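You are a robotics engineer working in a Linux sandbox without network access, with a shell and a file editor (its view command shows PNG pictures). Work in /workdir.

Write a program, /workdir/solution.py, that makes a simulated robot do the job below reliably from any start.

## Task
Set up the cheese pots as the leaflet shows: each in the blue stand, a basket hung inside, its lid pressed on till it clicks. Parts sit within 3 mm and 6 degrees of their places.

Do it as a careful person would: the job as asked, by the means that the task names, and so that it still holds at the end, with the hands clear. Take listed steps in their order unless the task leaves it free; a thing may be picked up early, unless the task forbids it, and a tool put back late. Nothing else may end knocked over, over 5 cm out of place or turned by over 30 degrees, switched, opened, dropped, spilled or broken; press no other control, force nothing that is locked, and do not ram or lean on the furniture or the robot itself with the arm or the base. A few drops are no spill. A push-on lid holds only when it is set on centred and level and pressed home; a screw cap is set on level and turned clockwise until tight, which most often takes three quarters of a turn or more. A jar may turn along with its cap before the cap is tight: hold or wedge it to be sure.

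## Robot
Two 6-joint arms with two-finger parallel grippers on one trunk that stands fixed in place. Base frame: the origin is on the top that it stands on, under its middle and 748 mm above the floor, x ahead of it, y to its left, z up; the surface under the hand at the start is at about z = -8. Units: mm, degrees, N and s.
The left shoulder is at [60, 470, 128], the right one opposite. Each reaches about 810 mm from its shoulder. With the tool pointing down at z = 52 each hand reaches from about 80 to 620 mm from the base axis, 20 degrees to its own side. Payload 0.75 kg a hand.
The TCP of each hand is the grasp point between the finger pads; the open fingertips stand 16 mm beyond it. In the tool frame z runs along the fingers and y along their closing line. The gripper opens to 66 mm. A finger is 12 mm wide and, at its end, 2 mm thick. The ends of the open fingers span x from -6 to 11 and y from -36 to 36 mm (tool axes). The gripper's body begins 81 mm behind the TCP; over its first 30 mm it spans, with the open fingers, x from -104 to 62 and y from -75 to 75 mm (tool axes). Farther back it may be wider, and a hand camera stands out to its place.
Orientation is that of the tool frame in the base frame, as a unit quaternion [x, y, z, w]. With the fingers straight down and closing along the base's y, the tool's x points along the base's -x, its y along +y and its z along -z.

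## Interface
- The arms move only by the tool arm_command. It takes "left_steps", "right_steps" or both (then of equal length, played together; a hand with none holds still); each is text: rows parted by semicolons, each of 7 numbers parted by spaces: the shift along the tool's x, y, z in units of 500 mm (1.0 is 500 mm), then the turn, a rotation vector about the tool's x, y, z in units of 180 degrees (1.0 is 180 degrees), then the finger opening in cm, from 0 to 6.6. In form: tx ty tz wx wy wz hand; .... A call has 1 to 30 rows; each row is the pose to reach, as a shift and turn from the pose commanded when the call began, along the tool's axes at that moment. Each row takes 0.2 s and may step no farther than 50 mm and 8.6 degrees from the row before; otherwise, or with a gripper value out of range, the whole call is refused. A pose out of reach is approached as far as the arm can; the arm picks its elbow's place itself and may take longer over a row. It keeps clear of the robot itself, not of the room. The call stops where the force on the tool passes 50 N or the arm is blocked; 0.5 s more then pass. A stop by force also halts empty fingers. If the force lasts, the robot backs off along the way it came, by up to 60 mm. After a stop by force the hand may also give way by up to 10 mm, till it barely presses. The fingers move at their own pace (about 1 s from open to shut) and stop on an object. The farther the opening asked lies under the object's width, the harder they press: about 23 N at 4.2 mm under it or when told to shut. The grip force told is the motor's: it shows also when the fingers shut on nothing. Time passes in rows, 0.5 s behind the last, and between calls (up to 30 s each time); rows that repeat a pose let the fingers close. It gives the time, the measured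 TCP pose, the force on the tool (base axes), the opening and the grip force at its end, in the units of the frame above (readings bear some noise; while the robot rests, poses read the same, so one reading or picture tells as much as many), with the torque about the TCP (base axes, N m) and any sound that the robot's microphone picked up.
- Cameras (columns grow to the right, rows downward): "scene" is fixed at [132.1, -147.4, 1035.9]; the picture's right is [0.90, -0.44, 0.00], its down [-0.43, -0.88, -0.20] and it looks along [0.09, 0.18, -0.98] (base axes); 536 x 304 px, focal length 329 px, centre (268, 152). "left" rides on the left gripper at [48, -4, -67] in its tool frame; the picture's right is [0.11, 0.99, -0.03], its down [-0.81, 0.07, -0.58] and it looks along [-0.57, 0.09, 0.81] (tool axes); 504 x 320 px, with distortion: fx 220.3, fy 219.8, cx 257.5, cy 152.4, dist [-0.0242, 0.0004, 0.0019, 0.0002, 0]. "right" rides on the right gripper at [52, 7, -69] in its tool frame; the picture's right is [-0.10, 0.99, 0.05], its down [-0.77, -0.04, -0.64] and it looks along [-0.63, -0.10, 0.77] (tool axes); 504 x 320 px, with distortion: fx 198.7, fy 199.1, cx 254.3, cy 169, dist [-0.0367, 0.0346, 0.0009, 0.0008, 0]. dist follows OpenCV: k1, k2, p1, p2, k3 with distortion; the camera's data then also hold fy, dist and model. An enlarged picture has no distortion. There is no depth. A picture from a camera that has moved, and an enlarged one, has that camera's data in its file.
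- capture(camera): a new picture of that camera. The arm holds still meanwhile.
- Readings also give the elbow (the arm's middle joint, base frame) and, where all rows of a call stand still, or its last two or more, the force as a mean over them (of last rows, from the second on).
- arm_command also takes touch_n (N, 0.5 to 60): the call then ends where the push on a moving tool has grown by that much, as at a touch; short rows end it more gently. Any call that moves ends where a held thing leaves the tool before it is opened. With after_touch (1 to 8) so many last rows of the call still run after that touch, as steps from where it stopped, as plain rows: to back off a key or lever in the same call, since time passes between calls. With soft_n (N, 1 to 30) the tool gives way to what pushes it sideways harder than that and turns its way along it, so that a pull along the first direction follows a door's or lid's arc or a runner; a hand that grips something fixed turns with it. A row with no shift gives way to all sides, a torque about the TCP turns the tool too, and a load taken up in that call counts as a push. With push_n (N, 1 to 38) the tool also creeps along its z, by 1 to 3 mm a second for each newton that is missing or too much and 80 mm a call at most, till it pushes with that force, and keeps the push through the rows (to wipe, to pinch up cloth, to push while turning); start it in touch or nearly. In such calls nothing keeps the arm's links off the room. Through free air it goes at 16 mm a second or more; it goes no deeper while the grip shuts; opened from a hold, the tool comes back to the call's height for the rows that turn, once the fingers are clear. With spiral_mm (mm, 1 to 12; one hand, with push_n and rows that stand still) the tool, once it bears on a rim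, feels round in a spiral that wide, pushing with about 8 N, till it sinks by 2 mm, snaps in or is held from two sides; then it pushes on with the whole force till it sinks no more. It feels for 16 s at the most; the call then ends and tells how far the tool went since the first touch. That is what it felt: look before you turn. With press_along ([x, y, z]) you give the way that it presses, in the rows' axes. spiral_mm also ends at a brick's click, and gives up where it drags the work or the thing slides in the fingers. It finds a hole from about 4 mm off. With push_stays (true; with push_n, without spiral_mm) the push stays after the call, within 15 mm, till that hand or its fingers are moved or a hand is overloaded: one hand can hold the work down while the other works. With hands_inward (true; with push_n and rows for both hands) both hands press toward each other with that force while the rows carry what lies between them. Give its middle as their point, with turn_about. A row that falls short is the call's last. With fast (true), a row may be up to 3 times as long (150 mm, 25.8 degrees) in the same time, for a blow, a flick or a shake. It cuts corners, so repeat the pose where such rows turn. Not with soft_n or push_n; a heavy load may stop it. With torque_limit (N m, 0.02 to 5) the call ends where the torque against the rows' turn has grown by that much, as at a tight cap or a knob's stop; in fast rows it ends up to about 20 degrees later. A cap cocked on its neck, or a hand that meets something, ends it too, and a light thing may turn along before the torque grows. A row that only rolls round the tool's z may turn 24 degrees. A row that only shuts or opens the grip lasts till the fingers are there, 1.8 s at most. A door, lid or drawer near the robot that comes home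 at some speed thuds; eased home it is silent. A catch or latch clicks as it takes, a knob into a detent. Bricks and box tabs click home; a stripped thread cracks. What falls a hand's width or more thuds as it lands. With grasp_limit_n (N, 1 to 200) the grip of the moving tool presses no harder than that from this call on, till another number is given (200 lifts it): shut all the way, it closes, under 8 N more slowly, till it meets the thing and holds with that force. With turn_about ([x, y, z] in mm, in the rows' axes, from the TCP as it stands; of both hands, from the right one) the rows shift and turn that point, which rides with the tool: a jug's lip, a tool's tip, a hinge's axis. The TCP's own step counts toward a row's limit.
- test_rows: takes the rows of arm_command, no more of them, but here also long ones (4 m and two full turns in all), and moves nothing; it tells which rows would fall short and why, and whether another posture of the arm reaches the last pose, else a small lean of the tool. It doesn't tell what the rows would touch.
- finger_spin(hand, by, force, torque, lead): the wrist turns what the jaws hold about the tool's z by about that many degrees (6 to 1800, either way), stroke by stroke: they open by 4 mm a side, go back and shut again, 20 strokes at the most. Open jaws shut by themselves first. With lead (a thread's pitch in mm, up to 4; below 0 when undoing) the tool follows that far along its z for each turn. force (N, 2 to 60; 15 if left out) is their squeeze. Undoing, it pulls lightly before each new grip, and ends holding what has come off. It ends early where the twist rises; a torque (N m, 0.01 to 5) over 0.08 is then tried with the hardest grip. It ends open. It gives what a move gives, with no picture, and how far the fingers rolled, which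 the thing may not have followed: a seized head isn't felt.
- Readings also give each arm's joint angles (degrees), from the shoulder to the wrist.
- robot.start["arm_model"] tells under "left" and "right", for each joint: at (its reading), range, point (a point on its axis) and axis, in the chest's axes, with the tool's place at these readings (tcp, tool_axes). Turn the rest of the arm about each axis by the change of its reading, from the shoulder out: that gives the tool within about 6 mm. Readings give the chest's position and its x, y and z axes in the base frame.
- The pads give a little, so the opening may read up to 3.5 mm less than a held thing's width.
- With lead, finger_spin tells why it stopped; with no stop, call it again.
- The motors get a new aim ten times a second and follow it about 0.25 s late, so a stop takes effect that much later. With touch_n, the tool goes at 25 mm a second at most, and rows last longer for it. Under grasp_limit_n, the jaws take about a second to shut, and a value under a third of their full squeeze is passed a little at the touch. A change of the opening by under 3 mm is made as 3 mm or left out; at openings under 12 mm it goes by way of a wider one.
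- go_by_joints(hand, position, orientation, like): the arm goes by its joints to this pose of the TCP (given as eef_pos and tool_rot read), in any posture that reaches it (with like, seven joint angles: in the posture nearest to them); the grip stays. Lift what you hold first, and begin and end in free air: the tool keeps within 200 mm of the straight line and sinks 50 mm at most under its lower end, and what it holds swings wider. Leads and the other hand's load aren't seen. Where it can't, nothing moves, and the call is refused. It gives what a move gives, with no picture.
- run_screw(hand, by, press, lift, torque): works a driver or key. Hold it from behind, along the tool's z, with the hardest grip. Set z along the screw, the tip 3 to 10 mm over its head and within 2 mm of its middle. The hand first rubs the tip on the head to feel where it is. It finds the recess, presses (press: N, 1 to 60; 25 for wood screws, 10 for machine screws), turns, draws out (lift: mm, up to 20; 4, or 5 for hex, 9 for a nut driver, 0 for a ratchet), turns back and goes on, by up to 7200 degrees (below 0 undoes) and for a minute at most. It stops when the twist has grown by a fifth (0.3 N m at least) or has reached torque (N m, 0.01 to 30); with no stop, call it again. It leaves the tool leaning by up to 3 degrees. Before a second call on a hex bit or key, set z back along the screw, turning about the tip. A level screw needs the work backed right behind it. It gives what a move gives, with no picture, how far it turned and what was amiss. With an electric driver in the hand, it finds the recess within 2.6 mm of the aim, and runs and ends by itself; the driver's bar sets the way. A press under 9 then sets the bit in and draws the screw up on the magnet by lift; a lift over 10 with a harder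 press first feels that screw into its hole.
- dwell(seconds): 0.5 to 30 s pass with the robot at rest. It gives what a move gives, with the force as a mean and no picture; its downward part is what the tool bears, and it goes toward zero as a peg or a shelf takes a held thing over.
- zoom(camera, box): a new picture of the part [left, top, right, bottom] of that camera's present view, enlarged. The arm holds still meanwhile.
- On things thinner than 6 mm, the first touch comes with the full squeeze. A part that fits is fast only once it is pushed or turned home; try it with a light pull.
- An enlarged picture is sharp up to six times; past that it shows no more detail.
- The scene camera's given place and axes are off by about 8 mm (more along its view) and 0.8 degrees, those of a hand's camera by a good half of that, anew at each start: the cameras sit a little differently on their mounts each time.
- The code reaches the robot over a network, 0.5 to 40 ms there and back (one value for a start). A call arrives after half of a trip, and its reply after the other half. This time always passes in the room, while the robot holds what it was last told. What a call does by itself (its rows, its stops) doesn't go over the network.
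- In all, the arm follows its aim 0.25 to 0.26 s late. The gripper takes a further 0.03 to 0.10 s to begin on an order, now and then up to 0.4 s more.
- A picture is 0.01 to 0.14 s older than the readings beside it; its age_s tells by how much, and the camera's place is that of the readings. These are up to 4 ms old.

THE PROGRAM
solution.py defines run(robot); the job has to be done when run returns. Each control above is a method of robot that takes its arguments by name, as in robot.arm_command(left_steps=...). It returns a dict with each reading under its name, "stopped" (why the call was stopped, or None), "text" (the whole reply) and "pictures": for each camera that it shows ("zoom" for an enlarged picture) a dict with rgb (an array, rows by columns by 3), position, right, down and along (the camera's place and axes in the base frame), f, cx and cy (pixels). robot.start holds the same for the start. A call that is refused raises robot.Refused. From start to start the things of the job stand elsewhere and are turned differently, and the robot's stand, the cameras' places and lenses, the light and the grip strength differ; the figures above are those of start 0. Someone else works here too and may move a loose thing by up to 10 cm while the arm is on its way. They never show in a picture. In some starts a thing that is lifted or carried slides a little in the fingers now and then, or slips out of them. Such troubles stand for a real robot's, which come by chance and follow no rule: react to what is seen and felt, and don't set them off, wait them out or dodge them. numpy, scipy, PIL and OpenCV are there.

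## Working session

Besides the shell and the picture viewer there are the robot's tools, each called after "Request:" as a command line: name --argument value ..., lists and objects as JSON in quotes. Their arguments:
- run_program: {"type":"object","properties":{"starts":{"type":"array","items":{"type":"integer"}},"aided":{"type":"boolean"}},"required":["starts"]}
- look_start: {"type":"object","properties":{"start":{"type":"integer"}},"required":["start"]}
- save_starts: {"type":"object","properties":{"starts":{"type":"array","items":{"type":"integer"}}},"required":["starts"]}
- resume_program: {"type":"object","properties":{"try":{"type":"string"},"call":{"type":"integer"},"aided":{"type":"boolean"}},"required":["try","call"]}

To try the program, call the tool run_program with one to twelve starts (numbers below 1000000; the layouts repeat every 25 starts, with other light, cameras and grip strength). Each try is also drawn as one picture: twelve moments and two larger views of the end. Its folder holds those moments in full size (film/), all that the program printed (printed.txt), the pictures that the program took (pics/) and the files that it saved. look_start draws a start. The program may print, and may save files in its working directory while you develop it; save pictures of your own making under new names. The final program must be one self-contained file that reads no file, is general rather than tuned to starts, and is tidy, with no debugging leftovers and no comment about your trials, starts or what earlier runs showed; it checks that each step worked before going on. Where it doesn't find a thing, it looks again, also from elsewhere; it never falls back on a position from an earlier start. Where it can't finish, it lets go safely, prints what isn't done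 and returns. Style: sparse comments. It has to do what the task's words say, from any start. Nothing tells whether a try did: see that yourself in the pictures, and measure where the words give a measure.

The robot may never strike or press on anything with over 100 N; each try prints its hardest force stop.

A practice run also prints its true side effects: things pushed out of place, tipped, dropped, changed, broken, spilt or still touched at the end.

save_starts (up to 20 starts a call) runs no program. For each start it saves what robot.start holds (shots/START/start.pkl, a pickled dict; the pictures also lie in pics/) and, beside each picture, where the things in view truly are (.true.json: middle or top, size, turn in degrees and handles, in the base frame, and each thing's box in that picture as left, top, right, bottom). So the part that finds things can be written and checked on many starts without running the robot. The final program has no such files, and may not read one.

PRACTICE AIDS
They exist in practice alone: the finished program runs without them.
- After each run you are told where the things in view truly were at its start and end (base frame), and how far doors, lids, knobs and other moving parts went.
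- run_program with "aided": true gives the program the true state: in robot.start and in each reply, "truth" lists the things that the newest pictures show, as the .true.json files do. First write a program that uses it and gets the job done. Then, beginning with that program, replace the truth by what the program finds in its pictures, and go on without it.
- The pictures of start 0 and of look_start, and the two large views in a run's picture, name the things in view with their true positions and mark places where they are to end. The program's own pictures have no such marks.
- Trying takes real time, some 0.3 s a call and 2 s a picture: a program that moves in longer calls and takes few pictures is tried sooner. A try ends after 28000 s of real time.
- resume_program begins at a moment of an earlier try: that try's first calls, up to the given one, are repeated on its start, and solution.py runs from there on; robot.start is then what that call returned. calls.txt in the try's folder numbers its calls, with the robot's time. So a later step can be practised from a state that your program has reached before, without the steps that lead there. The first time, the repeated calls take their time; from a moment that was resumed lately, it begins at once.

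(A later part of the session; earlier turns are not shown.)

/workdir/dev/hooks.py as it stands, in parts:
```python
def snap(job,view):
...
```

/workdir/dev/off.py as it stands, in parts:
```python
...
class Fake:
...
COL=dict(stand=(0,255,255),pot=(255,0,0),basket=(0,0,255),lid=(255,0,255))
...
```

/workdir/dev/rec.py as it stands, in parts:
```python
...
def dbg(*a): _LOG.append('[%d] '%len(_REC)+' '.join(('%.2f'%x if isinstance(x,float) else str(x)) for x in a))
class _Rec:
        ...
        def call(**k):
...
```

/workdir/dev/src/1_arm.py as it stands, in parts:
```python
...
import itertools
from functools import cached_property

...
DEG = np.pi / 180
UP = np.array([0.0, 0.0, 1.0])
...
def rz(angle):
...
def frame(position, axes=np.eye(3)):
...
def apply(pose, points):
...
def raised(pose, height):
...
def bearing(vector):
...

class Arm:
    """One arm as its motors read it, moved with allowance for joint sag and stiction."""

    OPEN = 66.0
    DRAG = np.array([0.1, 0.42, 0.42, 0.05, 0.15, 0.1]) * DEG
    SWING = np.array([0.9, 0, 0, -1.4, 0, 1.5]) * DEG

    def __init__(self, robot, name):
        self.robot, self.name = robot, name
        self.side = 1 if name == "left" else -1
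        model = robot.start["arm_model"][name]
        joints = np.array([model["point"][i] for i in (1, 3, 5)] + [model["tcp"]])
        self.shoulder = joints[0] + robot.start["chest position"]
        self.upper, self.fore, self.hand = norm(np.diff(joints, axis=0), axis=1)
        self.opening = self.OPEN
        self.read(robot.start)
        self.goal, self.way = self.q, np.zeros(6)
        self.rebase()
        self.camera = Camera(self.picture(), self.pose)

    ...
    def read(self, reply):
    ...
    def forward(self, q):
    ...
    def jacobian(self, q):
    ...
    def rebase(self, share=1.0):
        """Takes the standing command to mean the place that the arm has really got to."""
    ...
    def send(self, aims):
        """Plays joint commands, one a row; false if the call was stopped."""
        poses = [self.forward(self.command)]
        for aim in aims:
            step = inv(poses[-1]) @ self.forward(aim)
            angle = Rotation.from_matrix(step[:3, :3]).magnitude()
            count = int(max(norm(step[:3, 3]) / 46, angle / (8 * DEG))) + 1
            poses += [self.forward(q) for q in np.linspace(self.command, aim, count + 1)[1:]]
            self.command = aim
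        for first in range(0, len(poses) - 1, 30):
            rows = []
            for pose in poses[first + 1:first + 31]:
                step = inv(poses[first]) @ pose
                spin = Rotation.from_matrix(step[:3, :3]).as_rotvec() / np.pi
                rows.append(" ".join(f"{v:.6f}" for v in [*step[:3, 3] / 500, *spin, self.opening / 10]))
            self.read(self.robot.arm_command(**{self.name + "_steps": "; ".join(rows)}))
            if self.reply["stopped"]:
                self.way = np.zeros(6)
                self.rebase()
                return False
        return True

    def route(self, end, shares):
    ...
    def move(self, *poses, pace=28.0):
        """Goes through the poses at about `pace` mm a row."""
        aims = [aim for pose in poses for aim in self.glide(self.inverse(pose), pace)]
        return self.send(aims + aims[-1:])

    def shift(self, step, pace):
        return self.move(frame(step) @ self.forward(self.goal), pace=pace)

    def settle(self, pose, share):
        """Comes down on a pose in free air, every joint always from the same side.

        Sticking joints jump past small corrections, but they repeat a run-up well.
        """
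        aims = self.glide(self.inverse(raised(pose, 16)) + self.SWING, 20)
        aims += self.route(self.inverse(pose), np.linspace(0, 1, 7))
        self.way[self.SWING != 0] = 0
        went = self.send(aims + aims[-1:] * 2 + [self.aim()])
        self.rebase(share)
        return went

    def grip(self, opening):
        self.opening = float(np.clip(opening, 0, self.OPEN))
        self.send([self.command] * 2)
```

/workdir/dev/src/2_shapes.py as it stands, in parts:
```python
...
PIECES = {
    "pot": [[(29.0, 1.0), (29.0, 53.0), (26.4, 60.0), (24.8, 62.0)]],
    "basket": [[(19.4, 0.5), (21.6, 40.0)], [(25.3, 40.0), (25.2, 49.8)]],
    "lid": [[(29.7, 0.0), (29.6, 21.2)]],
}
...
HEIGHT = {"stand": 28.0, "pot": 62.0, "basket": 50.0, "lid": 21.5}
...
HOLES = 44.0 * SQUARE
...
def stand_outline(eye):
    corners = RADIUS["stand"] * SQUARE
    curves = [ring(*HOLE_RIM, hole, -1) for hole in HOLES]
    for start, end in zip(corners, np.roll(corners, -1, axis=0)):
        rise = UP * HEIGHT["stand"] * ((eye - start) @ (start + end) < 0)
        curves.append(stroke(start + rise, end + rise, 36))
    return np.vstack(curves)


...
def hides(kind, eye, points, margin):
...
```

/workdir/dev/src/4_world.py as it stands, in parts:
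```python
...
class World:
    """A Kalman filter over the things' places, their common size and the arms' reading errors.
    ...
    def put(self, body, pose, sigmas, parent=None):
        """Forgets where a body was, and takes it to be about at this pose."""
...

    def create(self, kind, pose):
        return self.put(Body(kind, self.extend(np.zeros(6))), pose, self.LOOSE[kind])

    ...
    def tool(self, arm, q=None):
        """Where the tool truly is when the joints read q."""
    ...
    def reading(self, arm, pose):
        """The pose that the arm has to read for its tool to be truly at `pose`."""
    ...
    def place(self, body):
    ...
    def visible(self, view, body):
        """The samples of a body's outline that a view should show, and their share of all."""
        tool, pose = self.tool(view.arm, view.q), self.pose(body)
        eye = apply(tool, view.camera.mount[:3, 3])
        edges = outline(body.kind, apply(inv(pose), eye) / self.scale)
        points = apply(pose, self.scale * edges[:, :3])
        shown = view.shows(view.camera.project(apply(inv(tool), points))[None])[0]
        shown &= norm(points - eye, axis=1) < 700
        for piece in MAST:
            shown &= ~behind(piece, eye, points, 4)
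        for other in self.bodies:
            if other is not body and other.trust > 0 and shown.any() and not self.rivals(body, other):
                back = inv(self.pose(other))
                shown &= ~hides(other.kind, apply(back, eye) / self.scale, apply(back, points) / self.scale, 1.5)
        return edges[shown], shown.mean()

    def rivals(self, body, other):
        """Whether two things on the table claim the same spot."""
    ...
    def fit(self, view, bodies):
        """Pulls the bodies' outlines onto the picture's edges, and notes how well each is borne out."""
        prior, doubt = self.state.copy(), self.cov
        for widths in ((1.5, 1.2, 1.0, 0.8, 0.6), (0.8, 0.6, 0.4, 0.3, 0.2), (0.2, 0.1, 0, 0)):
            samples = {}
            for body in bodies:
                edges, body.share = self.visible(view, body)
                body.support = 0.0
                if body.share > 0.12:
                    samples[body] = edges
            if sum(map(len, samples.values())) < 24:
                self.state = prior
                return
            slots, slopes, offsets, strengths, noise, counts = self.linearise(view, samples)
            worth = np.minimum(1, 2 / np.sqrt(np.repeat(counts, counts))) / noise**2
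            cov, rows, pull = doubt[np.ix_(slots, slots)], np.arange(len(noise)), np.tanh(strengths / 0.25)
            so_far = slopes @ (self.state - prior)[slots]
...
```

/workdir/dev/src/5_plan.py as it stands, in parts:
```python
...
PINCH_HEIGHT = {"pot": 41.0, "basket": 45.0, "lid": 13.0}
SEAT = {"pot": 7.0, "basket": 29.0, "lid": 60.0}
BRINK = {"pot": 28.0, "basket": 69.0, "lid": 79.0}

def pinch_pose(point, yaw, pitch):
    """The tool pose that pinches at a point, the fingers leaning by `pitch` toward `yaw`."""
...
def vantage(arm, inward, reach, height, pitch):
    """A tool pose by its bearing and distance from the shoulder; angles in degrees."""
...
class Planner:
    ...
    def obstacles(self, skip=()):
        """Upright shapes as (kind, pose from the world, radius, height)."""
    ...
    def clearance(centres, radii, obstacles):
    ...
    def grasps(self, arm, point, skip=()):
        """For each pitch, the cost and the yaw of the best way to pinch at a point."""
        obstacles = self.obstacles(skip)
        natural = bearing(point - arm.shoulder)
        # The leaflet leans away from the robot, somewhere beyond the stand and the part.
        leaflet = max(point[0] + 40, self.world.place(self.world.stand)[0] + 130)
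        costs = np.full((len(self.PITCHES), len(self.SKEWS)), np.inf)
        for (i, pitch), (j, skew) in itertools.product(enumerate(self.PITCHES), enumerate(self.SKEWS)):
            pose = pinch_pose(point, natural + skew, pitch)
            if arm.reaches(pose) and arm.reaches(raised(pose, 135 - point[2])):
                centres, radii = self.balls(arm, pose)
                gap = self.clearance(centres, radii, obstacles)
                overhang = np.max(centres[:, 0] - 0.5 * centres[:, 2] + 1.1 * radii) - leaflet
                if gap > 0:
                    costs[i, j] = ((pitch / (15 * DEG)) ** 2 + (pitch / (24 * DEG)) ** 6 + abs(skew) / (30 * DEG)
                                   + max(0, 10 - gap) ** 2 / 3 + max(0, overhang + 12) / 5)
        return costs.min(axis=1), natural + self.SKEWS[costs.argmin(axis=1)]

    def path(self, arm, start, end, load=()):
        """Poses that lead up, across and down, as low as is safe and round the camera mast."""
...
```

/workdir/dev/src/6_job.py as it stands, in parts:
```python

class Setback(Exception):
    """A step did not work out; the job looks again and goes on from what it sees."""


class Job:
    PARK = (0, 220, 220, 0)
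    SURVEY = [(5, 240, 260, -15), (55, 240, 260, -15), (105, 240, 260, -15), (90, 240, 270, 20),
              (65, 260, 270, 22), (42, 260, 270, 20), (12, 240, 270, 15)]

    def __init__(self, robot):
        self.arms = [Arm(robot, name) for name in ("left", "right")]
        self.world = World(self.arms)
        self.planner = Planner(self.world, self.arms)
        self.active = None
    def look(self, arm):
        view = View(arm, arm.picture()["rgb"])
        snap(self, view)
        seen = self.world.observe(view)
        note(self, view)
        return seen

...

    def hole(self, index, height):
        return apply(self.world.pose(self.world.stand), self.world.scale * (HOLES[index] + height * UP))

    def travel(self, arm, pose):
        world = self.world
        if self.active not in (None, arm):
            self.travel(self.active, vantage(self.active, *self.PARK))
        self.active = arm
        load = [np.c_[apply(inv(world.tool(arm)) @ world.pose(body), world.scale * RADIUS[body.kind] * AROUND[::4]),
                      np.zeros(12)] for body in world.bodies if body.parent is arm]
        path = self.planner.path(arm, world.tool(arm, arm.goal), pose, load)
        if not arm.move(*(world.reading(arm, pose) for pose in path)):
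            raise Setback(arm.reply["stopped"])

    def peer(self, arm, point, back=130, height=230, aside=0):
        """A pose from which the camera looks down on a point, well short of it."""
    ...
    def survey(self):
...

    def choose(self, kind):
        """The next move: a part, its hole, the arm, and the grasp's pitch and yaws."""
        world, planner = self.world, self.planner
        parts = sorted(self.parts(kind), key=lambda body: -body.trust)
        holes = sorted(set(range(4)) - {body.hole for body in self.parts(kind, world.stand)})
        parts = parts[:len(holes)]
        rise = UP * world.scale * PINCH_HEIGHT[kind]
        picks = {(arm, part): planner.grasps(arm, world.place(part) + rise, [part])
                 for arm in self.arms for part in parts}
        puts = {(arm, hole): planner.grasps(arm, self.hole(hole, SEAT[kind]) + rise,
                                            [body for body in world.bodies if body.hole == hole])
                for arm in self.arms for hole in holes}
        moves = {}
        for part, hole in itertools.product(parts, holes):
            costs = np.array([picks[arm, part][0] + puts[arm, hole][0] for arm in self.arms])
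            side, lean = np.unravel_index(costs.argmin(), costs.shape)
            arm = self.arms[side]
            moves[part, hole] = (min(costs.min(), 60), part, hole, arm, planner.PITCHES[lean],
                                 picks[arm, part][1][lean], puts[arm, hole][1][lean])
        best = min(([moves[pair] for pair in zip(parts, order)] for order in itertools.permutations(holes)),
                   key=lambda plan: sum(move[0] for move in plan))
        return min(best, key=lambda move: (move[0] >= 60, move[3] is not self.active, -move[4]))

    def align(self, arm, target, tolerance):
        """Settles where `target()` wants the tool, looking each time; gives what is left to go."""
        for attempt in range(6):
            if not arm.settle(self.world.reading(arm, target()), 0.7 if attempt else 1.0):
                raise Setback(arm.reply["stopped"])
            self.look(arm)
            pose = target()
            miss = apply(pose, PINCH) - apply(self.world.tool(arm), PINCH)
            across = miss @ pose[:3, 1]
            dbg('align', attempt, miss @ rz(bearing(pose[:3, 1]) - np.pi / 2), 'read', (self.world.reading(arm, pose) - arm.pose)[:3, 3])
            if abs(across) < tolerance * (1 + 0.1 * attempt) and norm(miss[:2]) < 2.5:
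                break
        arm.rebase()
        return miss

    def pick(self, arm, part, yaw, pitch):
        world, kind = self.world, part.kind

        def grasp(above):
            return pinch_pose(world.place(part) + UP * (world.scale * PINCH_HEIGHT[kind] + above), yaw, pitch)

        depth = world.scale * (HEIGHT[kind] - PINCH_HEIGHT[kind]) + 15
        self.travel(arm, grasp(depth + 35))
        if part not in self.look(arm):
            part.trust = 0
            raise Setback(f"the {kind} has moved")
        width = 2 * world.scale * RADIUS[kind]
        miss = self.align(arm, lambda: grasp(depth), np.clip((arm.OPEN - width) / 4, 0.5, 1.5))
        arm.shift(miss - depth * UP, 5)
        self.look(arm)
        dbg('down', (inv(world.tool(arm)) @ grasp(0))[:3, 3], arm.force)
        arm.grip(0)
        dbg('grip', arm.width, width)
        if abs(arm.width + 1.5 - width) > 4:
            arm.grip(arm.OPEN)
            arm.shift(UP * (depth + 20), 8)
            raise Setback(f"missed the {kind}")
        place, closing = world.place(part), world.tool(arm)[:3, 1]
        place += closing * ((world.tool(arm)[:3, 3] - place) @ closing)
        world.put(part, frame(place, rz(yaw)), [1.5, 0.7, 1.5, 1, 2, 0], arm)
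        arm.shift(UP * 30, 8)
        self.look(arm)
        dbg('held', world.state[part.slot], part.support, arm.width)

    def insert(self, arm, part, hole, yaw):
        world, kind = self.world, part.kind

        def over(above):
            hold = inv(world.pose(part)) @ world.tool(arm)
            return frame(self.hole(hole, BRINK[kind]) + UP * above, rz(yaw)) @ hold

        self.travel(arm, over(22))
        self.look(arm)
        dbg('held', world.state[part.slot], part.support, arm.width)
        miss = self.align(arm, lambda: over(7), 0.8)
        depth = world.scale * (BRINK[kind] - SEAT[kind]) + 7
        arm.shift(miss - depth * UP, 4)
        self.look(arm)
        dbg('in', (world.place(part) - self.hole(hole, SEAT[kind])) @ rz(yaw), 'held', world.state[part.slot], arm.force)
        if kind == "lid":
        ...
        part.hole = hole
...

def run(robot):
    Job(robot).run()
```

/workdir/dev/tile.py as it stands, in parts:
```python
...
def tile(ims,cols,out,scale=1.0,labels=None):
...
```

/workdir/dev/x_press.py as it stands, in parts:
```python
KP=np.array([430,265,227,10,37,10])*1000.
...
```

View /workdir/runs/012_start0/film.png

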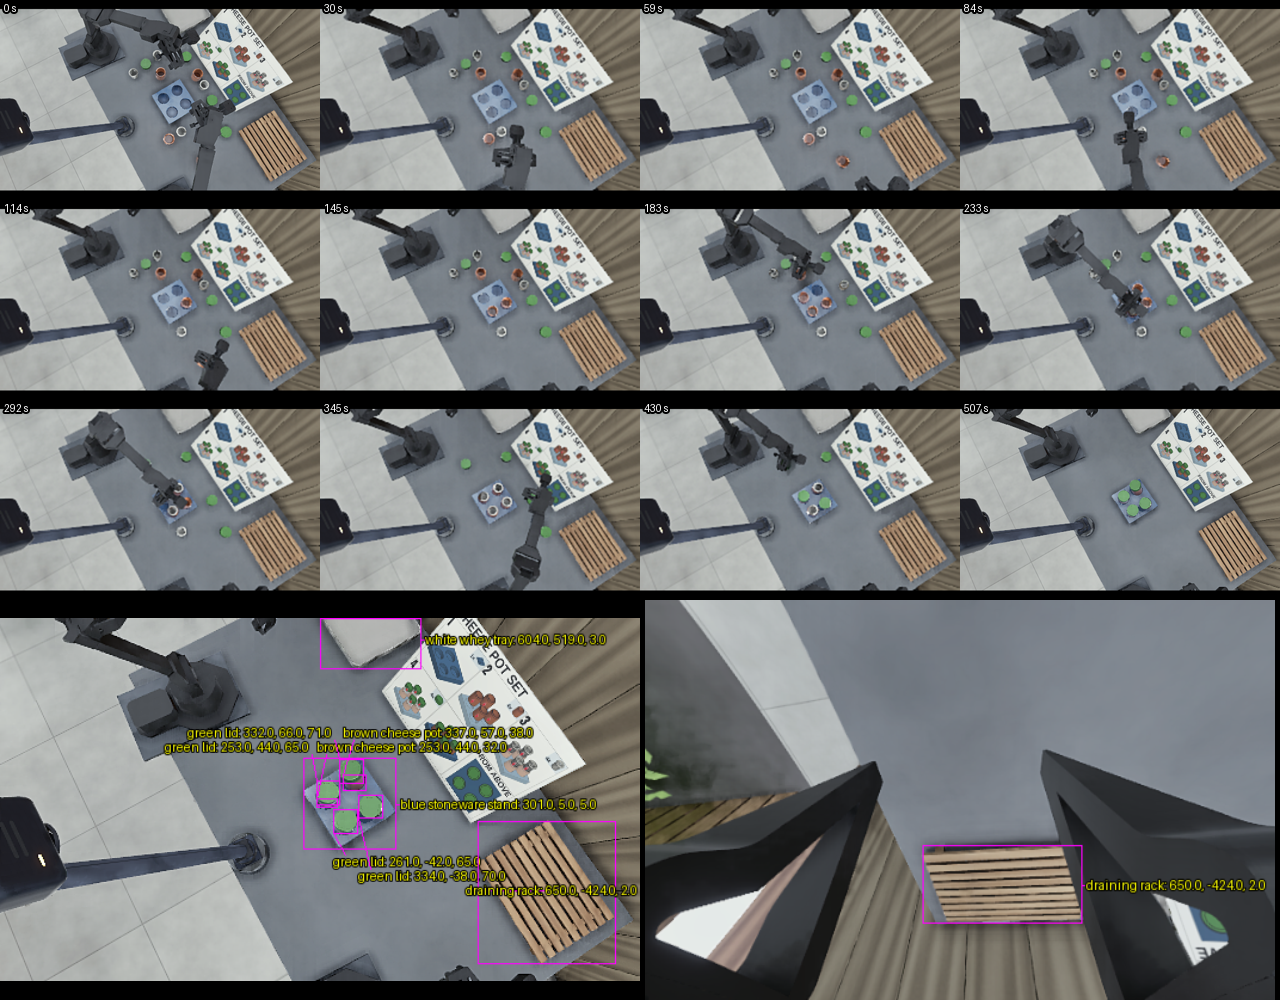

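```bash
cd /workdir/dev
cat > sh.py <<'E'
# sh.py RUN COLS SCALE call... : pictures with the outlines as fitted (suffix b: before the fit, r: raw)
from off import *
d=glob.glob('../runs/'+sys.argv[1])[0]; cols=int(sys.argv[2]); k=float(sys.argv[3]); R=Fake(d); F={}
files={n:sorted(glob.glob(f'{d}/pics/*_{n}.png'),key=lambda f:int(os.path.basename(f).split('_')[0]))[1:] for n in('left','right')}
for i,(n,a,r) in enumerate(R.rec):
    if n=='capture' and files.get(a['camera']): F[i+1]=files[a['camera']].pop(0)
ims=[];lab=[]
for c in sys.argv[4:]:
  t=c.rstrip('br'); cs=[i for i in F if int(t.split('-')[0])<=i<=int(t.split('-')[-1])]
  for n in cs:
    im=cv2.resize(cv2.imread(F[n]),None,fx=k,fy=k,interpolation=cv2.INTER_CUBIC); L=R.snap.get('looks',{}).get(n,{}); L=L.get('before' if c[-1]=='b' else 'after')
    if L and c[-1]!='r':
        for kind,U in L['pix']:
            for u in U: cv2.circle(im,tuple(int(round(a)) for a in (u+.5)*k-.5),1,COL[kind],-1)
    ims.append(im); lab.append(str(n))
print(len(F),'pictures'); tile(ims,cols,'t.png',1,lab)
E
python3 sh.py 012_start0 3 1 43 49 56 128 135 192 210 269 294; grep -E "^\[(56|135|192|210|263|265|267|269|271|292|294|296)\]   look" ../runs/012_start0/dbg.txt
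```

```text
129 pictures
[56]   look r 0.968 5.8 [ 0.3  0.3  0.1 -0.   0.   0.1] s87/3 p74/8 b88/4 l96/5 p^90/8 l91/10
[135]   look l 0.970 6.8 [-0.   0.1 -0.9  0.2 -0.1 -0.1] p_85/1 b^93/8 l94/6 p_91/7 l100/6 p_95/3
[192]   look r 0.971 6.8 [ 0.2  0.3  0.3  0.   0.  -0. ] p_73/1 b_96/2 b^83/8 b_100/1 l93/8 p_88/3 l100/10 b_97/5
[210]   look r 0.971 6.8 [ 0.1  0.3  0.4 -0.1 -0.1  0.1] b_100/2 b_100/2 l^95/7 p_87/1 l100/10 b_88/2
[263]   look l 0.971 6.6 [-0.  0. -0. -0. -0.  0.] b_35/2 b_31/2 l^100/7
[265]   look l 0.971 6.6 [-0.  0. -0. -0. -0.  0.] b_44/1 l^100/7
[267]   look l 0.971 6.6 [-0.  0. -0. -0. -0.  0.] b_43/1 l^97/7
[269]   look l 0.971 6.6 [-0.  0. -0. -0. -0.  0.] b_50/1 b_18/1 l^100/7
[271]   look l 0.971 6.6 [ 1.1 -0.1 -0.   0.   0.1 -0. ] b_40/1 l^66/6 p_66/1
[292]   look l 0.971 6.7 [-0.2 -0.1 -0.5  0.1  0.2 -0.3] p_76/1 b_14/3 l^97/7 l_93/2
[294]   look l 0.971 6.7 [-0.1 -0.2 -0.5  0.   0.2 -0.3] p_80/1 b_12/4 l^100/7 l_91/2
[296]   look l 0.971 6.7 [-0.2 -0.3 -0.5 -0.   0.2 -0.3] p_70/1 b_14/4 l^51/5 l_100/1
```

View /workdir/dev/t.png

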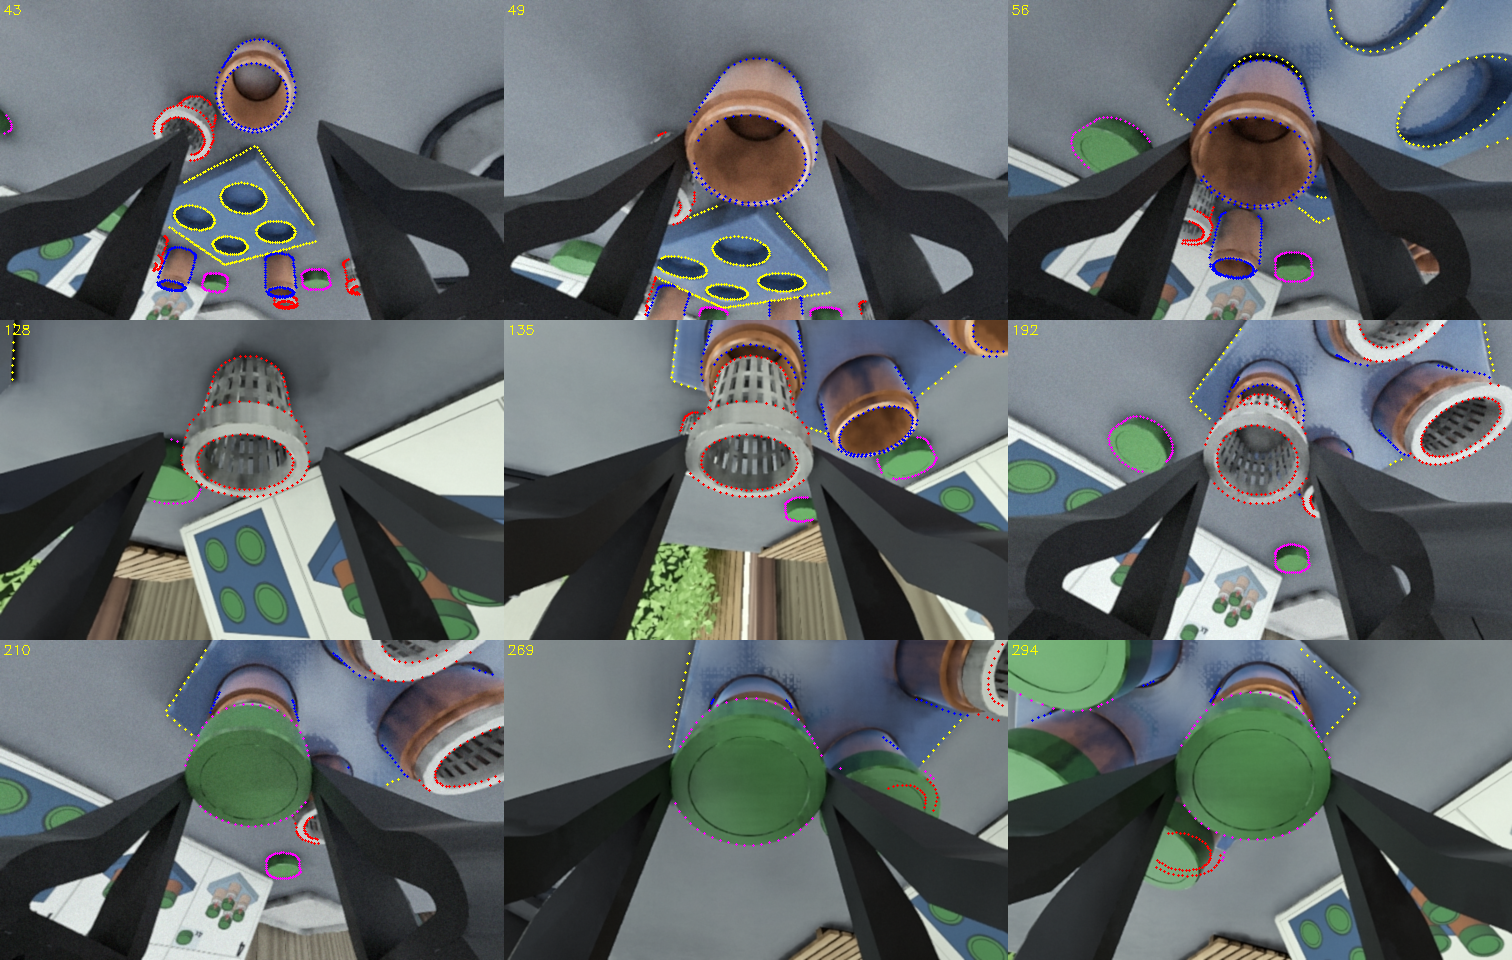

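```bash
cd /workdir/dev && python3 - <<'E'
def sub(p,*pairs):
    s=open(p).read()
    for a,b in zip(pairs[::2],pairs[1::2]):
        assert a in s,(p,a); s=s.replace(a,b)
    open(p,'w').write(s)
open('ed.py','w').write('''def sub(p,*pairs):
    p='/workdir/dev/'+p; s=open(p).read()
    for a,b in zip(pairs[::2],pairs[1::2]):
        assert a in s,(p,a); s=s.replace(a,b)
    open(p,'w').write(s)
def span(p,a,b,new):
    p='/workdir/dev/'+p; s=open(p).read(); i=s.index(a); j=s.index(b,i) if b else len(s); open(p,'w').write(s[:i]+new+s[j:])
''')
from ed import *
sub('src/5_plan.py','SEAT = {"pot": 7.0, "basket": 29.0, "lid": 60.0}','SEAT = {"pot": 10.3, "basket": 32.3, "lid": 64.3}','"basket": 69.0, "lid": 79.0','"basket": 72.3, "lid": 82.3')
sub('src/2_shapes.py','end + rise, 36)','end + rise, 48)')
sub('src/4_world.py','if body.share > 0.12:','if len(edges) >= 8:',
"""            if other is not body and other.trust > 0 and shown.any() and not self.rivals(body, other):
                back = inv(self.pose(other))
                shown &= ~hides(other.kind, apply(back, eye) / self.scale, apply(back, points) / self.scale, 1.5)
""","""            if other is not body and shown.any() and not self.rivals(body, other):
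                back, margin = inv(self.pose(other)) / self.scale, -0.3 if other.parent is body else 1.5
                shown &= ~hides(other.kind, apply(back, eye), apply(back, points), margin)
""","""    def create(self""","""    def loosen(self, body, sigmas):
        self.cov[body.slot, body.slot] += np.square(sigmas)

    def create(self""")
sub('src/1_arm.py',"""    def grip(self""","""    def press(self, forces):
        \"\"\"Pushes straight down with growing forces (N) until a click is heard, and lets up again.\"\"\"
        rest, height = self.command, self.pose[2, 3]
        per_newton = -self.jacobian(self.q)[2] / self.STIFFNESS
        for force in forces:
            aim = rest + force * per_newton
            if not self.send([*np.linspace(self.command, aim, 4)[1:], aim]):
                return
            dbg('press', force, (self.pose[:3, 3] - self.forward(self.goal)[:3, 3]) @ rz(self.q[0]), self.force @ rz(self.q[0]))
            if self.clicked or self.pose[2, 3] < height - 12:
                break
        self.send(np.linspace(self.command, rest, 6)[1:])

    def grip(self""","""    SWING =""","""    STIFFNESS = np.array([330, 205, 175, 10, 30, 10]) * 1000.0
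    SWING =""","""            if self.reply["stopped"]:""","""            self.clicked |= any(sound in str(self.reply.get("heard")) for sound in ("snap", "click"))
            if self.reply["stopped"]:""","self.opening = self.OPEN\n","self.opening, self.clicked = self.OPEN, False\n")
span('src/6_job.py','    def choose(','    def align(','''    def choose(self, kind):
        """The next move, out of the easiest way to share the loose parts among the open holes."""
        world, planner = self.world, self.planner
        holes = self.vacant(kind)
        parts = sorted(self.parts(kind), key=lambda body: -body.trust)[:len(holes)]
        rise = UP * world.scale * PINCH_HEIGHT[kind]
        picks = {(arm, part): planner.grasps(arm, world.place(part) + rise, [part])
                 for arm in self.arms for part in parts}
        puts = {(arm, hole): planner.grasps(arm, self.hole(hole, SEAT[kind]) + rise, self.stack(hole))
                for arm in self.arms for hole in holes}
        moves = {}
        for part, hole in itertools.product(parts, holes):
            options = []
            for arm, lean in itertools.product(self.arms, range(len(planner.PITCHES))):
                (pick_cost, pick_yaw), (put_cost, put_yaw) = picks[arm, part][lean], puts[arm, hole][lean]
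                pitch = planner.PITCHES[lean]
                options += [Move(pick_cost + put_cost, arm, part, pitch, pick_yaw, hole, put_yaw),
                            Move(pick_cost + self.RELAY, arm, part, pitch, pick_yaw, None, None)]
            moves[part, hole] = min(options, key=lambda move: move.cost)
        plan = min(([moves[pair] for pair in zip(parts, order)] for order in itertools.permutations(holes)),
                   key=lambda moves: sum(min(move.cost, 1000) for move in moves))
        return min(plan, key=lambda move: (move.cost > self.RELAY and move.cost, move.arm is not self.active, -move.pitch))

    def relay_spot(self, move):
        """A free place beside the stand where one arm can leave a part for the other."""
        world, planner = self.world, self.planner
        other, = (arm for arm in self.arms if arm is not move.arm)
        rise = UP * world.scale * PINCH_HEIGHT[move.part.kind]
        lean, options = list(planner.PITCHES).index(move.pitch), []
        middle = world.place(world.stand)
        for x, y in itertools.product(np.arange(80, max(middle[0] + 40, 340), 30), range(-210, 211, 30)):
            spot = np.array([x, y, 0.0])
            if planner.clearance(spot[None], 30, planner.obstacles([move.part])) > 18:
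                cost, yaw = planner.grasps(move.arm, spot + rise, [move.part])[lean]
                if cost < np.inf:
                    options.append((cost + planner.grasps(other, spot + rise, [move.part])[:, 0].min(), spot, yaw))
        return min(options, key=lambda option: option[0])[1:]

''')
sub('src/5_plan.py','return costs.min(axis=1), natural + self.SKEWS[costs.argmin(axis=1)]','return np.c_[costs.min(axis=1), natural + self.SKEWS[costs.argmin(axis=1)]]')
sub('src/1_arm.py','from functools','from collections import namedtuple\nfrom functools')
sub('src/6_job.py','class Job:\n','Move = namedtuple("Move", "cost arm part pitch pick_yaw hole put_yaw")\n\n\nclass Job:\n    RELAY = 25\n',
'    def hole(self','''    def stack(self, hole):
        return [body for body in self.world.bodies if body.hole == hole]

    def vacant(self, kind):
        return sorted(set(range(len(HOLES))) - {body.hole for body in self.parts(kind, self.world.stand)})

    def hole(self''',"""        self.look(arm)
        dbg('down',""","""        dbg('down',""")
span('src/6_job.py','    def insert(','def run(robot)','''    def holding(self, part, place, yaw):
        """The tool pose that holds the part upright at a place."""
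        return frame(place, rz(yaw)) @ inv(self.world.pose(part)) @ self.world.tool(part.parent)

    def set_down(self, arm, part, spot, yaw):
        self.travel(arm, self.holding(part, spot + 35 * UP, yaw))
        self.look(arm)
        arm.rebase()
        arm.shift(-UP * (self.world.place(part)[2] + 2), 4)
        self.world.put(part, frame(self.world.place(part) * [1, 1, 0]), World.LOOSE[part.kind])
        arm.grip(arm.OPEN)
        arm.shift(UP * 60, 7)
        self.look(arm)

    def insert(self, arm, part, hole, yaw):
        world, kind = self.world, part.kind

        def brink():
            tops = [apply(world.pose(b), UP * world.scale * HEIGHT[b.kind]) for b in self.stack(hole)]
            middle = self.hole(hole, BRINK[kind])
            return np.r_[np.mean(tops or [middle], axis=0)[:2], middle[2]]

        arm.clicked = False
        self.travel(arm, self.holding(part, brink() + 24 * UP, yaw))
        self.look(arm)
        dbg('held', world.state[part.slot], part.support, arm.width)
        for attempt in range(4):
            miss = self.align(arm, lambda: self.holding(part, brink() + 8 * UP, yaw), 0.8)
            arm.shift(miss - 17 * UP, 3)
            dbg('entry', (world.place(part) - brink()) @ rz(yaw), arm.force)
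            if world.place(part)[2] < brink()[2] - 5:
                break
            self.look(arm)
            dbg('BLOCKED', (world.place(part) - brink()) @ rz(yaw), arm.force)
            arm.shift(UP * 20, 6)
        arm.shift(-UP * (world.scale * (BRINK[kind] - SEAT[kind]) - 7), 4)
        dbg('in', (world.place(part) - self.hole(hole, SEAT[kind])) @ rz(yaw), arm.force)
        if kind == "lid" and not arm.clicked:
            arm.press([9])
        arm.grip(arm.OPEN)
        part.hole = hole
        world.put(part, frame(self.hole(hole, SEAT[kind])), [0.8, 0.8, 1, 1.5, 1.5, 0], world.stand)
        world.loosen(world.stand, [0.5, 0.5, 0, 0, 0, 0.3])
        arm.shift(UP * 60, 7)
        self.look(arm)
        dbg('placed', kind, world.state[part.slot], part.support)
        if kind == "lid" and not arm.clicked:
            self.press_home(arm, part)

    def press_home(self, arm, lid):
        """Presses the middle of a lid with the shut fingertips."""
        world = self.world
        top = self.hole(lid.hole, SEAT["lid"] + HEIGHT["lid"]) + 7 * UP
        options = self.planner.grasps(arm, top, self.stack(lid.hole))
        lean = options[:, 0].argmin()
        pose = pinch_pose(top, options[lean, 1], self.planner.PITCHES[lean])
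        arm.grip(0)
        self.travel(arm, raised(pose, 30))
        miss = self.align(arm, lambda: raised(pose, 10), 2.5)
        arm.shift(miss - 12 * UP, 3)
        arm.press([12, 20, 27, 34, 40, 45])
        arm.shift(UP * 40, 8)
        arm.grip(arm.OPEN)
        world.loosen(world.stand, [0.5, 0.5, 0, 0, 0, 0.3])
        world.loosen(lid, [0.5, 0.5, 1, 1, 1, 0])
        self.look(arm)
        dbg('pressed', arm.clicked, world.state[lid.slot], lid.support)

    def run(self):
        self.survey()
        for kind in PIECES:
            for _ in range(12):
                if not self.vacant(kind) or not self.parts(kind):
                    break
                move = self.choose(kind)
                arm, part = move.arm, move.part
                dbg('MOVE', kind, move.cost, self.world.place(part), move.hole, arm.name, move.pitch / DEG, (move.pick_yaw - bearing(self.world.place(part) - arm.shoulder)) / DEG)
                try:
                    spot = self.relay_spot(move) if move.hole is None else None
                    self.pick(arm, part, move.pick_yaw, move.pitch)
                    if spot:
                        self.set_down(arm, part, *spot)
                    else:
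                        self.insert(arm, part, move.hole, move.put_yaw)
                except Setback as setback:
                    dbg('SETBACK', setback)
                    if part.parent is arm:
                        return lost(self, arm, part)
            if self.vacant(kind):
                dbg('MISSING', kind)
                return
        self.travel(self.active, vantage(self.active, *self.PARK))


''')
# stops raise at once
sub('src/6_job.py','''class Setback(Exception):
    """A step did not work out; the job looks again and goes on from what it sees."""


''','','''        if not arm.move(*(world.reading(arm, pose) for pose in path)):
            raise Setback(arm.reply["stopped"])
''','''        arm.move(*(world.reading(arm, pose) for pose in path))
''','''            if not arm.settle(self.world.reading(arm, target()), 0.7 if attempt else 1.0):
                raise Setback(arm.reply["stopped"])
''','''            arm.settle(self.world.reading(arm, target()), 0.7 if attempt else 0.85)
''','''        snap(self, view)
''','''        for body in self.world.bodies:
            if body.parent is arm:
                self.world.loosen(body, [1, 0.1, 1.5, 0.2, 1.5, 0])
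        snap(self, view)
''')
sub('src/1_arm.py','class Arm:','''class Setback(Exception):
    """A step did not work out; the job looks again and goes on from what it sees."""


class Arm:''','''                return False
        return True
''','''                raise Setback(self.reply["stopped"])
''','one a row; false if the call was stopped.','one a row.','        return self.send(aims + aims[-1:])','        self.send(aims + aims[-1:])','return self.move(','self.move(','went = self.send','self.send','        return went\n','',
'''            if not self.send([*np.linspace(self.command, aim, 4)[1:], aim]):
                return
''','''            self.send([*np.linspace(self.command, aim, 4)[1:], aim])
''')
open('hooks.py','a').write('''def lost(job,arm,part):
    W=job.world; p=W.place(part); dbg('LOST at',p,arm.width); W.bodies.remove(part); job.look(arm); arm.grip(66)
    job.travel(arm,job.peer(arm,p*[1,1,0],60,190)); job.look(arm); dbg('TRUTH',[t for t in ROBOT.truth or [] if part.kind in t['name']])
''')
E
./mk.sh hooks.py rec.py
```

```text
(no output)
```

Request:
run_program --starts '[1,2,3,4,5,6]' --aided true

```text
start 1: the program ran to its end; ended at 530 s after 306 calls; force stops 0; side effects: none; picture: runs/013_start1/film.png
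truly, at the start (base frame, mm): blue stoneware stand middle [293.0, -32.0, 7.0], turned -94.0 degrees; brown cheese pot middle [283.0, -247.0, 24.0], turned -170.0 degrees; white draining basket middle [136.0, 152.0, 18.0], turned 147.0 degrees; brown cheese pot middle [250.0, -361.0, 24.0], turned 157.0 degrees; white draining basket middle [397.0, 160.0, 18.0], turned -59.0 degrees; brown cheese pot middle [358.0, -338.0, 24.0], turned -93.0 degrees; white draining basket middle [231.0, 211.0, 18.0], turned 123.0 degrees; brown cheese pot middle [205.0, 340.0, 24.0], turned 65.0 degrees; white draining basket middle [477.0, 37.0, 18.0], turned 117.0 degrees; green lid middle [504.0, 146.0, 4.0], turned -7.0 degrees; green lid middle [437.0, 248.0, 4.0], turned -85.0 degrees; green lid middle [485.0, -79.0, 4.0], turned 0.0 degrees; green lid middle [469.0, -229.0, 4.0], turned 102.0 degrees; cheese pot leaflet middle [656.0, 3.0, 116.0], turned -89.0 degrees
truly, at the end (base frame, mm): blue stoneware stand middle [293.0, -31.0, 7.0], turned -94.0 degrees; brown cheese pot middle [334.0, -78.0, 34.0], turned -159.0 degrees; white draining basket middle [247.0, -72.0, 50.0], turned 153.0 degrees; brown cheese pot middle [246.0, -72.0, 34.0], turned -167.0 degrees; brown cheese pot middle [341.0, 10.0, 34.0], turned -57.0 degrees; brown cheese pot middle [252.0, 16.0, 34.0], turned 38.0 degrees; white draining basket middle [334.0, -78.0, 50.0], turned 101.0 degrees; green lid middle [252.0, 16.0, 68.0], turned -38.0 degrees; green lid middle [341.0, 10.0, 68.0], turned -114.0 degrees; green lid middle [334.0, -78.0, 68.0], turned 13.0 degrees; green lid middle [246.0, -72.0, 68.0], turned 138.0 degrees; draining rack middle [592.0, -493.0, 4.0], turned -76.0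 degrees; white whey tray middle [643.0, 462.0, 4.0], turned -91.0 degrees

start 2: the program ran to its end; ended at 620 s after 353 calls; force stops 0; side effects: none; picture: runs/013_start2/film.png
truly, at the start (base frame, mm): blue stoneware stand middle [230.0, -80.0, 11.0], turned 0.0 degrees; brown cheese pot middle [421.0, -124.0, 28.0], turned -87.0 degrees; white draining basket middle [147.0, -345.0, 22.0], turned -157.0 degrees; brown cheese pot middle [93.0, 104.0, 28.0], turned -120.0 degrees; white draining basket middle [324.0, 205.0, 22.0], turned -54.0 degrees; brown cheese pot middle [386.0, -410.0, 28.0], turned -108.0 degrees; white draining basket middle [351.0, 139.0, 22.0], turned -148.0 degrees; brown cheese pot middle [277.0, -457.0, 28.0], turned -144.0 degrees; white draining basket middle [320.0, -302.0, 22.0], turned -125.0 degrees; green lid middle [410.0, 239.0, 7.0], turned 151.0 degrees; green lid middle [415.0, 11.0, 7.0], turned 152.0 degrees; green lid middle [426.0, -267.0, 7.0], turned -78.0 degrees; green lid middle [533.0, -373.0, 7.0], turned 59.0 degrees; cheese pot leaflet middle [623.0, -92.0, 124.0], turned -96.0 degrees; white whey tray middle [628.0, 369.0, 8.0], turned -93.0 degrees
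truly, at the end (base frame, mm): blue stoneware stand middle [230.0, -81.0, 11.0], turned 0.0 degrees; brown cheese pot middle [184.0, -126.0, 39.0], turned -61.0 degrees; brown cheese pot middle [275.0, -34.0, 39.0], turned -107.0 degrees; brown cheese pot middle [276.0, -126.0, 39.0], turned -56.0 degrees; brown cheese pot middle [184.0, -34.0, 39.0], turned -70.0 degrees; green lid middle [184.0, -34.0, 74.0], turned 115.0 degrees; green lid middle [275.0, -34.0, 74.0], turned 138.0 degrees; green lid middle [184.0, -126.0, 74.0], turned -37.0 degrees; green lid middle [276.0, -126.0, 74.0], turned 107.0 degrees; draining rack middle [554.0, -580.0, 7.0], turned -80.0 degrees; white whey tray middle [628.0, 369.0, 8.0], turned -93.0 degrees

start 3: the program ran to its end; ended at 548 s after 313 calls; force stops 0; side effects: curd lid1 is still touched; picture: runs/013_start3/film.png
truly, at the start (base frame, mm): blue stoneware stand middle [250.0, -34.0, 7.0], turned -94.0 degrees; brown cheese pot middle [211.0, 173.0, 24.0], turned -23.0 degrees; white draining basket middle [275.0, -196.0, 18.0], turned -82.0 degrees; brown cheese pot middle [303.0, -339.0, 24.0], turned -131.0 degrees; white draining basket middle [428.0, -30.0, 18.0], turned 40.0 degrees; brown cheese pot middle [99.0, -314.0, 24.0], turned -126.0 degrees; white draining basket middle [96.0, 270.0, 18.0], turned 151.0 degrees; brown cheese pot middle [56.0, -99.0, 24.0], turned -97.0 degrees; white draining basket middle [186.0, 319.0, 18.0], turned 176.0 degrees; green lid middle [426.0, 178.0, 3.0], turned -106.0 degrees; green lid middle [313.0, 288.0, 3.0], turned -134.0 degrees; green lid middle [399.0, -104.0, 3.0], turned -87.0 degrees; green lid middle [384.0, -218.0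, 3.0], turned -71.0 degrees; cheese pot leaflet middle [589.0, 4.0, 128.0], turned -88.0 degrees
truly, at the end (base frame, mm): blue stoneware stand middle [249.0, -32.0, 7.0], turned -94.0 degrees; brown cheese pot middle [206.0, 17.0, 35.0], turned -32.0 degrees; brown cheese pot middle [297.0, 10.0, 35.0], turned -97.0 degrees; brown cheese pot middle [200.0, -76.0, 35.0], turned -128.0 degrees; brown cheese pot middle [291.0, -82.0, 35.0], turned -108.0 degrees; white draining basket middle [206.0, 17.0, 51.0], turned 154.0 degrees; green lid middle [297.0, 10.0, 70.0], turned -129.0 degrees; green lid middle [275.0, 472.0, 199.0], turned -101.0 degrees; green lid middle [200.0, -76.0, 70.0], turned -65.0 degrees; green lid middle [291.0, -82.0, 70.0], turned -48.0 degrees; white whey tray middle [524.0, 463.0, 3.0], turned -82.0 degrees; draining rack middle [588.0, -457.0, 2.0], turned -90.0 degrees

start 4: the program ran to its end; ended at 490 s after 285 calls; force stops 0; side effects: none; picture: runs/013_start4/film.png
truly, at the start (base frame, mm): blue stoneware stand middle [252.0, -143.0, 11.0], turned -97.0 degrees; brown cheese pot middle [163.0, 63.0, 28.0], turned 0.0 degrees; brown cheese pot middle [457.0, -196.0, 28.0], turned 139.0 degrees; white draining basket middle [213.0, 168.0, 22.0], turned 109.0 degrees; brown cheese pot middle [277.0, 32.0, 28.0], turned -168.0 degrees; white draining basket middle [411.0, 243.0, 22.0], turned 21.0 degrees; brown cheese pot middle [200.0, -438.0, 28.0], turned -51.0 degrees; white draining basket middle [429.0, -422.0, 22.0], turned -162.0 degrees; green lid middle [445.0, -90.0, 7.0], turned 45.0 degrees; green lid middle [305.0, 130.0, 7.0], turned 67.0 degrees; green lid middle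 [126.0, -290.0, 7.0], turned 14.0 degrees; green lid middle [438.0, -328.0, 7.0], turned -99.0 degrees; draining rack middle [557.0, -633.0, 6.0], turned -91.0 degrees; cheese pot leaflet middle [624.0, -136.0, 137.0], turned -91.0 degrees
truly, at the end (base frame, mm): blue stoneware stand middle [252.0, -140.0, 11.0], turned -97.0 degrees; brown cheese pot middle [212.0, -89.0, 39.0], turned -9.0 degrees; white draining basket middle [291.0, -190.0, 55.0], turned 91.0 degrees; brown cheese pot middle [304.0, -99.0, 39.0], turned 161.0 degrees; white draining basket middle [303.0, -99.0, 55.0], turned 104.0 degrees; brown cheese pot middle [292.0, -190.0, 39.0], turned 176.0 degrees; brown cheese pot middle [201.0, -179.0, 39.0], turned 3.0 degrees; white draining basket middle [202.0, -179.0, 55.0], turned -103.0 degrees; green lid middle [304.0, -99.0, 74.0], turned 57.0 degrees; green lid middle [212.0, -89.0, 74.0], turned 45.0 degrees; green lid middle [201.0, -179.0, 74.0], turned 9.0 degrees; green lid middle [292.0, -190.0, 74.0], turned -69.0 degrees; draining rack middle [557.0, -633.0, 6.0], turned -91.0 degrees; white whey tray middle [593.0, 329.0, 6.0], turned -82.0 degrees

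start 5: the program ran to its end; ended at 98 s after 56 calls; force stops 0; side effects: none; picture: runs/013_start5/film.png
truly, at the start (base frame, mm): blue stoneware stand middle [253.0, -88.0, 10.0], turned -94.0 degrees; brown cheese pot middle [178.0, 91.0, 28.0], turned -17.0 degrees; white draining basket middle [147.0, 175.0, 22.0], turned 180.0 degrees; brown cheese pot middle [325.0, -489.0, 28.0], turned -74.0 degrees; white draining basket middle [395.0, -330.0, 22.0], turned 134.0 degrees; brown cheese pot middle [252.0, -322.0, 28.0], turned 29.0 degrees; white draining basket middle [474.0, -258.0, 22.0], turned 158.0 degrees; brown cheese pot middle [372.0, 306.0, 28.0], turned -41.0 degrees; white draining basket middle [290.0, 78.0, 22.0], turned 26.0 degrees; green lid middle [267.0, 206.0, 7.0], turned 24.0 degrees; green lid middle [454.0, 156.0, 7.0], turned -121.0 degrees; green lid middle [421.0, 58.0, 7.0], turned -176.0 degrees; green lid middle [448.0, -101.0, 7.0], turned 39.0 degrees; cheese pot leaflet middle [636.0, -14.0, 119.0], turned -83.0 degrees; draining rack middle [637.0, -513.0, 5.0], turned -90.0 degrees
truly, at the end (base frame, mm): blue stoneware stand middle [253.0, -88.0, 10.0], turned -94.0 degrees; brown cheese pot middle [116.0, 111.0, 26.0], turned 70.0 degrees; white draining basket middle [147.0, 175.0, 22.0], turned 180.0 degrees; brown cheese pot middle [325.0, -489.0, 28.0], turned -74.0 degrees; white draining basket middle [395.0, -330.0, 22.0], turned 134.0 degrees; brown cheese pot middle [252.0, -322.0, 28.0], turned 29.0 degrees; white draining basket middle [474.0, -258.0, 22.0], turned 158.0 degrees; brown cheese pot middle [372.0, 306.0, 28.0], turned -41.0 degrees; white draining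 basket middle [290.0, 78.0, 22.0], turned 26.0 degrees; green lid middle [267.0, 206.0, 7.0], turned 24.0 degrees; green lid middle [454.0, 156.0, 7.0], turned -121.0 degrees; green lid middle [421.0, 58.0, 7.0], turned -176.0 degrees; green lid middle [448.0, -101.0, 7.0], turned 39.0 degrees; white whey tray middle [563.0, 431.0, 6.0], turned -83.0 degrees

start 6: the program crashed; ended at 54 s after 36 calls; force stops 0; side effects: none; picture: runs/013_start6/film.png
truly, at the start (base frame, mm): blue stoneware stand middle [298.0, -46.0, 8.0], turned -89.0 degrees; brown cheese pot middle [461.0, 5.0, 26.0], turned -150.0 degrees; white draining basket middle [346.0, -308.0, 20.0], turned 22.0 degrees; brown cheese pot middle [215.0, -241.0, 26.0], turned -64.0 degrees; white draining basket middle [106.0, -203.0, 20.0], turned 60.0 degrees; brown cheese pot middle [303.0, 154.0, 26.0], turned -114.0 degrees; white draining basket middle [166.0, 251.0, 20.0], turned 95.0 degrees; brown cheese pot middle [265.0, 394.0, 26.0], turned -120.0 degrees; white draining basket middle [441.0, -272.0, 20.0], turned 86.0 degrees; green lid middle [407.0, 197.0, 5.0], turned -51.0 degrees; green lid middle [464.0, 321.0, 5.0], turned -149.0 degrees; green lid middle [533.0, -309.0, 5.0], turned 156.0 degrees; green lid middle [466.0, -166.0, 5.0], turned -73.0 degrees; cheese pot leaflet middle [647.0, -37.0, 135.0], turned -94.0 degrees
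truly, at the end (base frame, mm): blue stoneware stand middle [298.0, -46.0, 8.0], turned -89.0 degrees; brown cheese pot middle [461.0, 5.0, 26.0], turned -150.0 degrees; white draining basket middle [346.0, -308.0, 20.0], turned 22.0 degrees; brown cheese pot middle [215.0, -241.0, 26.0], turned -64.0 degrees; white draining basket middle [106.0, -203.0, 20.0], turned 60.0 degrees; brown cheese pot middle [303.0, 154.0, 26.0], turned -114.0 degrees; white draining basket middle [166.0, 251.0, 20.0], turned 95.0 degrees; brown cheese pot middle [265.0, 394.0, 26.0], turned -120.0 degrees; white draining basket middle [441.0, -272.0, 20.0], turned 86.0 degrees; green lid middle [407.0, 197.0, 5.0], turned -51.0 degrees; green lid middle [533.0, -309.0, 5.0], turned 156.0 degrees; green lid middle [466.0, -166.0, 5.0], turned -73.0 degrees; cheese pot leaflet middle [647.0, -37.0, 135.0], turned -94.0 degrees; draining rack middle [597.0, -514.0, 4.0], turned -94.0 degrees
y()
    ~~~~~~~~~~~^^
  File "solution.py", line 875, in survey
    self.travel(arm, self.peer(arm, rough.place(stand), back, height))
    ~~~~~~~~~~~^^^^^^^^^^^^^^^^^^^^^^^^^^^^^^^^^^^^^^^^^^^^^^^^^^^^^^^
  File "solution.py", line 845, in travel
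    self.travel(self.active, vantage(self.active, *self.PARK))
    ~~~~~~~~~~~^^^^^^^^^^^^^^^^^^^^^^^^^^^^^^^^^^^^^^^^^^^^^^^
  File "solution.py", line 848, in travel
    np.zeros(12)] for body in world.bodies if body.parent is arm]
                                              ^^^^^^^^^^^
AttributeError: 'NoneType' object has no attribute 'parent'

Traceback (most recent call last):
  File "solution.py", line 1095, in run
    try: _run(ROBOT)
         ~~~~^^^^^^^
  File "solution.py", line 1062, in run
    Job(robot).run()
    ~~~~~~~~~~~~~~^^
  File "solution.py", line 1036, in run
    self.survey()
    ~~~~~~~~~~~^^
  File "solution.py", line 875, in survey
    self.travel(arm, self.peer(arm, rough.place(stand), back, height))
    ~~~~~~~~~~~^^^^^^^^^^^^^^^^^^^^^^^^^^^^^^^^^^^^^^^^^^^^^^^^^^^^^^^
  File "solution.py", line 845, in travel
    self.travel(self.active, vantage(self.active, *self.PARK))
    ~~~~~~~~~~~^^^^^^^^^^^^^^^^^^^^^^^^^^^^^^^^^^^^^^^^^^^^^^^
  File "solution.py", line 848, in travel
    np.zeros(12)] for body in world.bodies if body.parent is arm]
                                              ^^^^^^^^^^^
AttributeError: 'NoneType' object has no attribute 'parent'
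```

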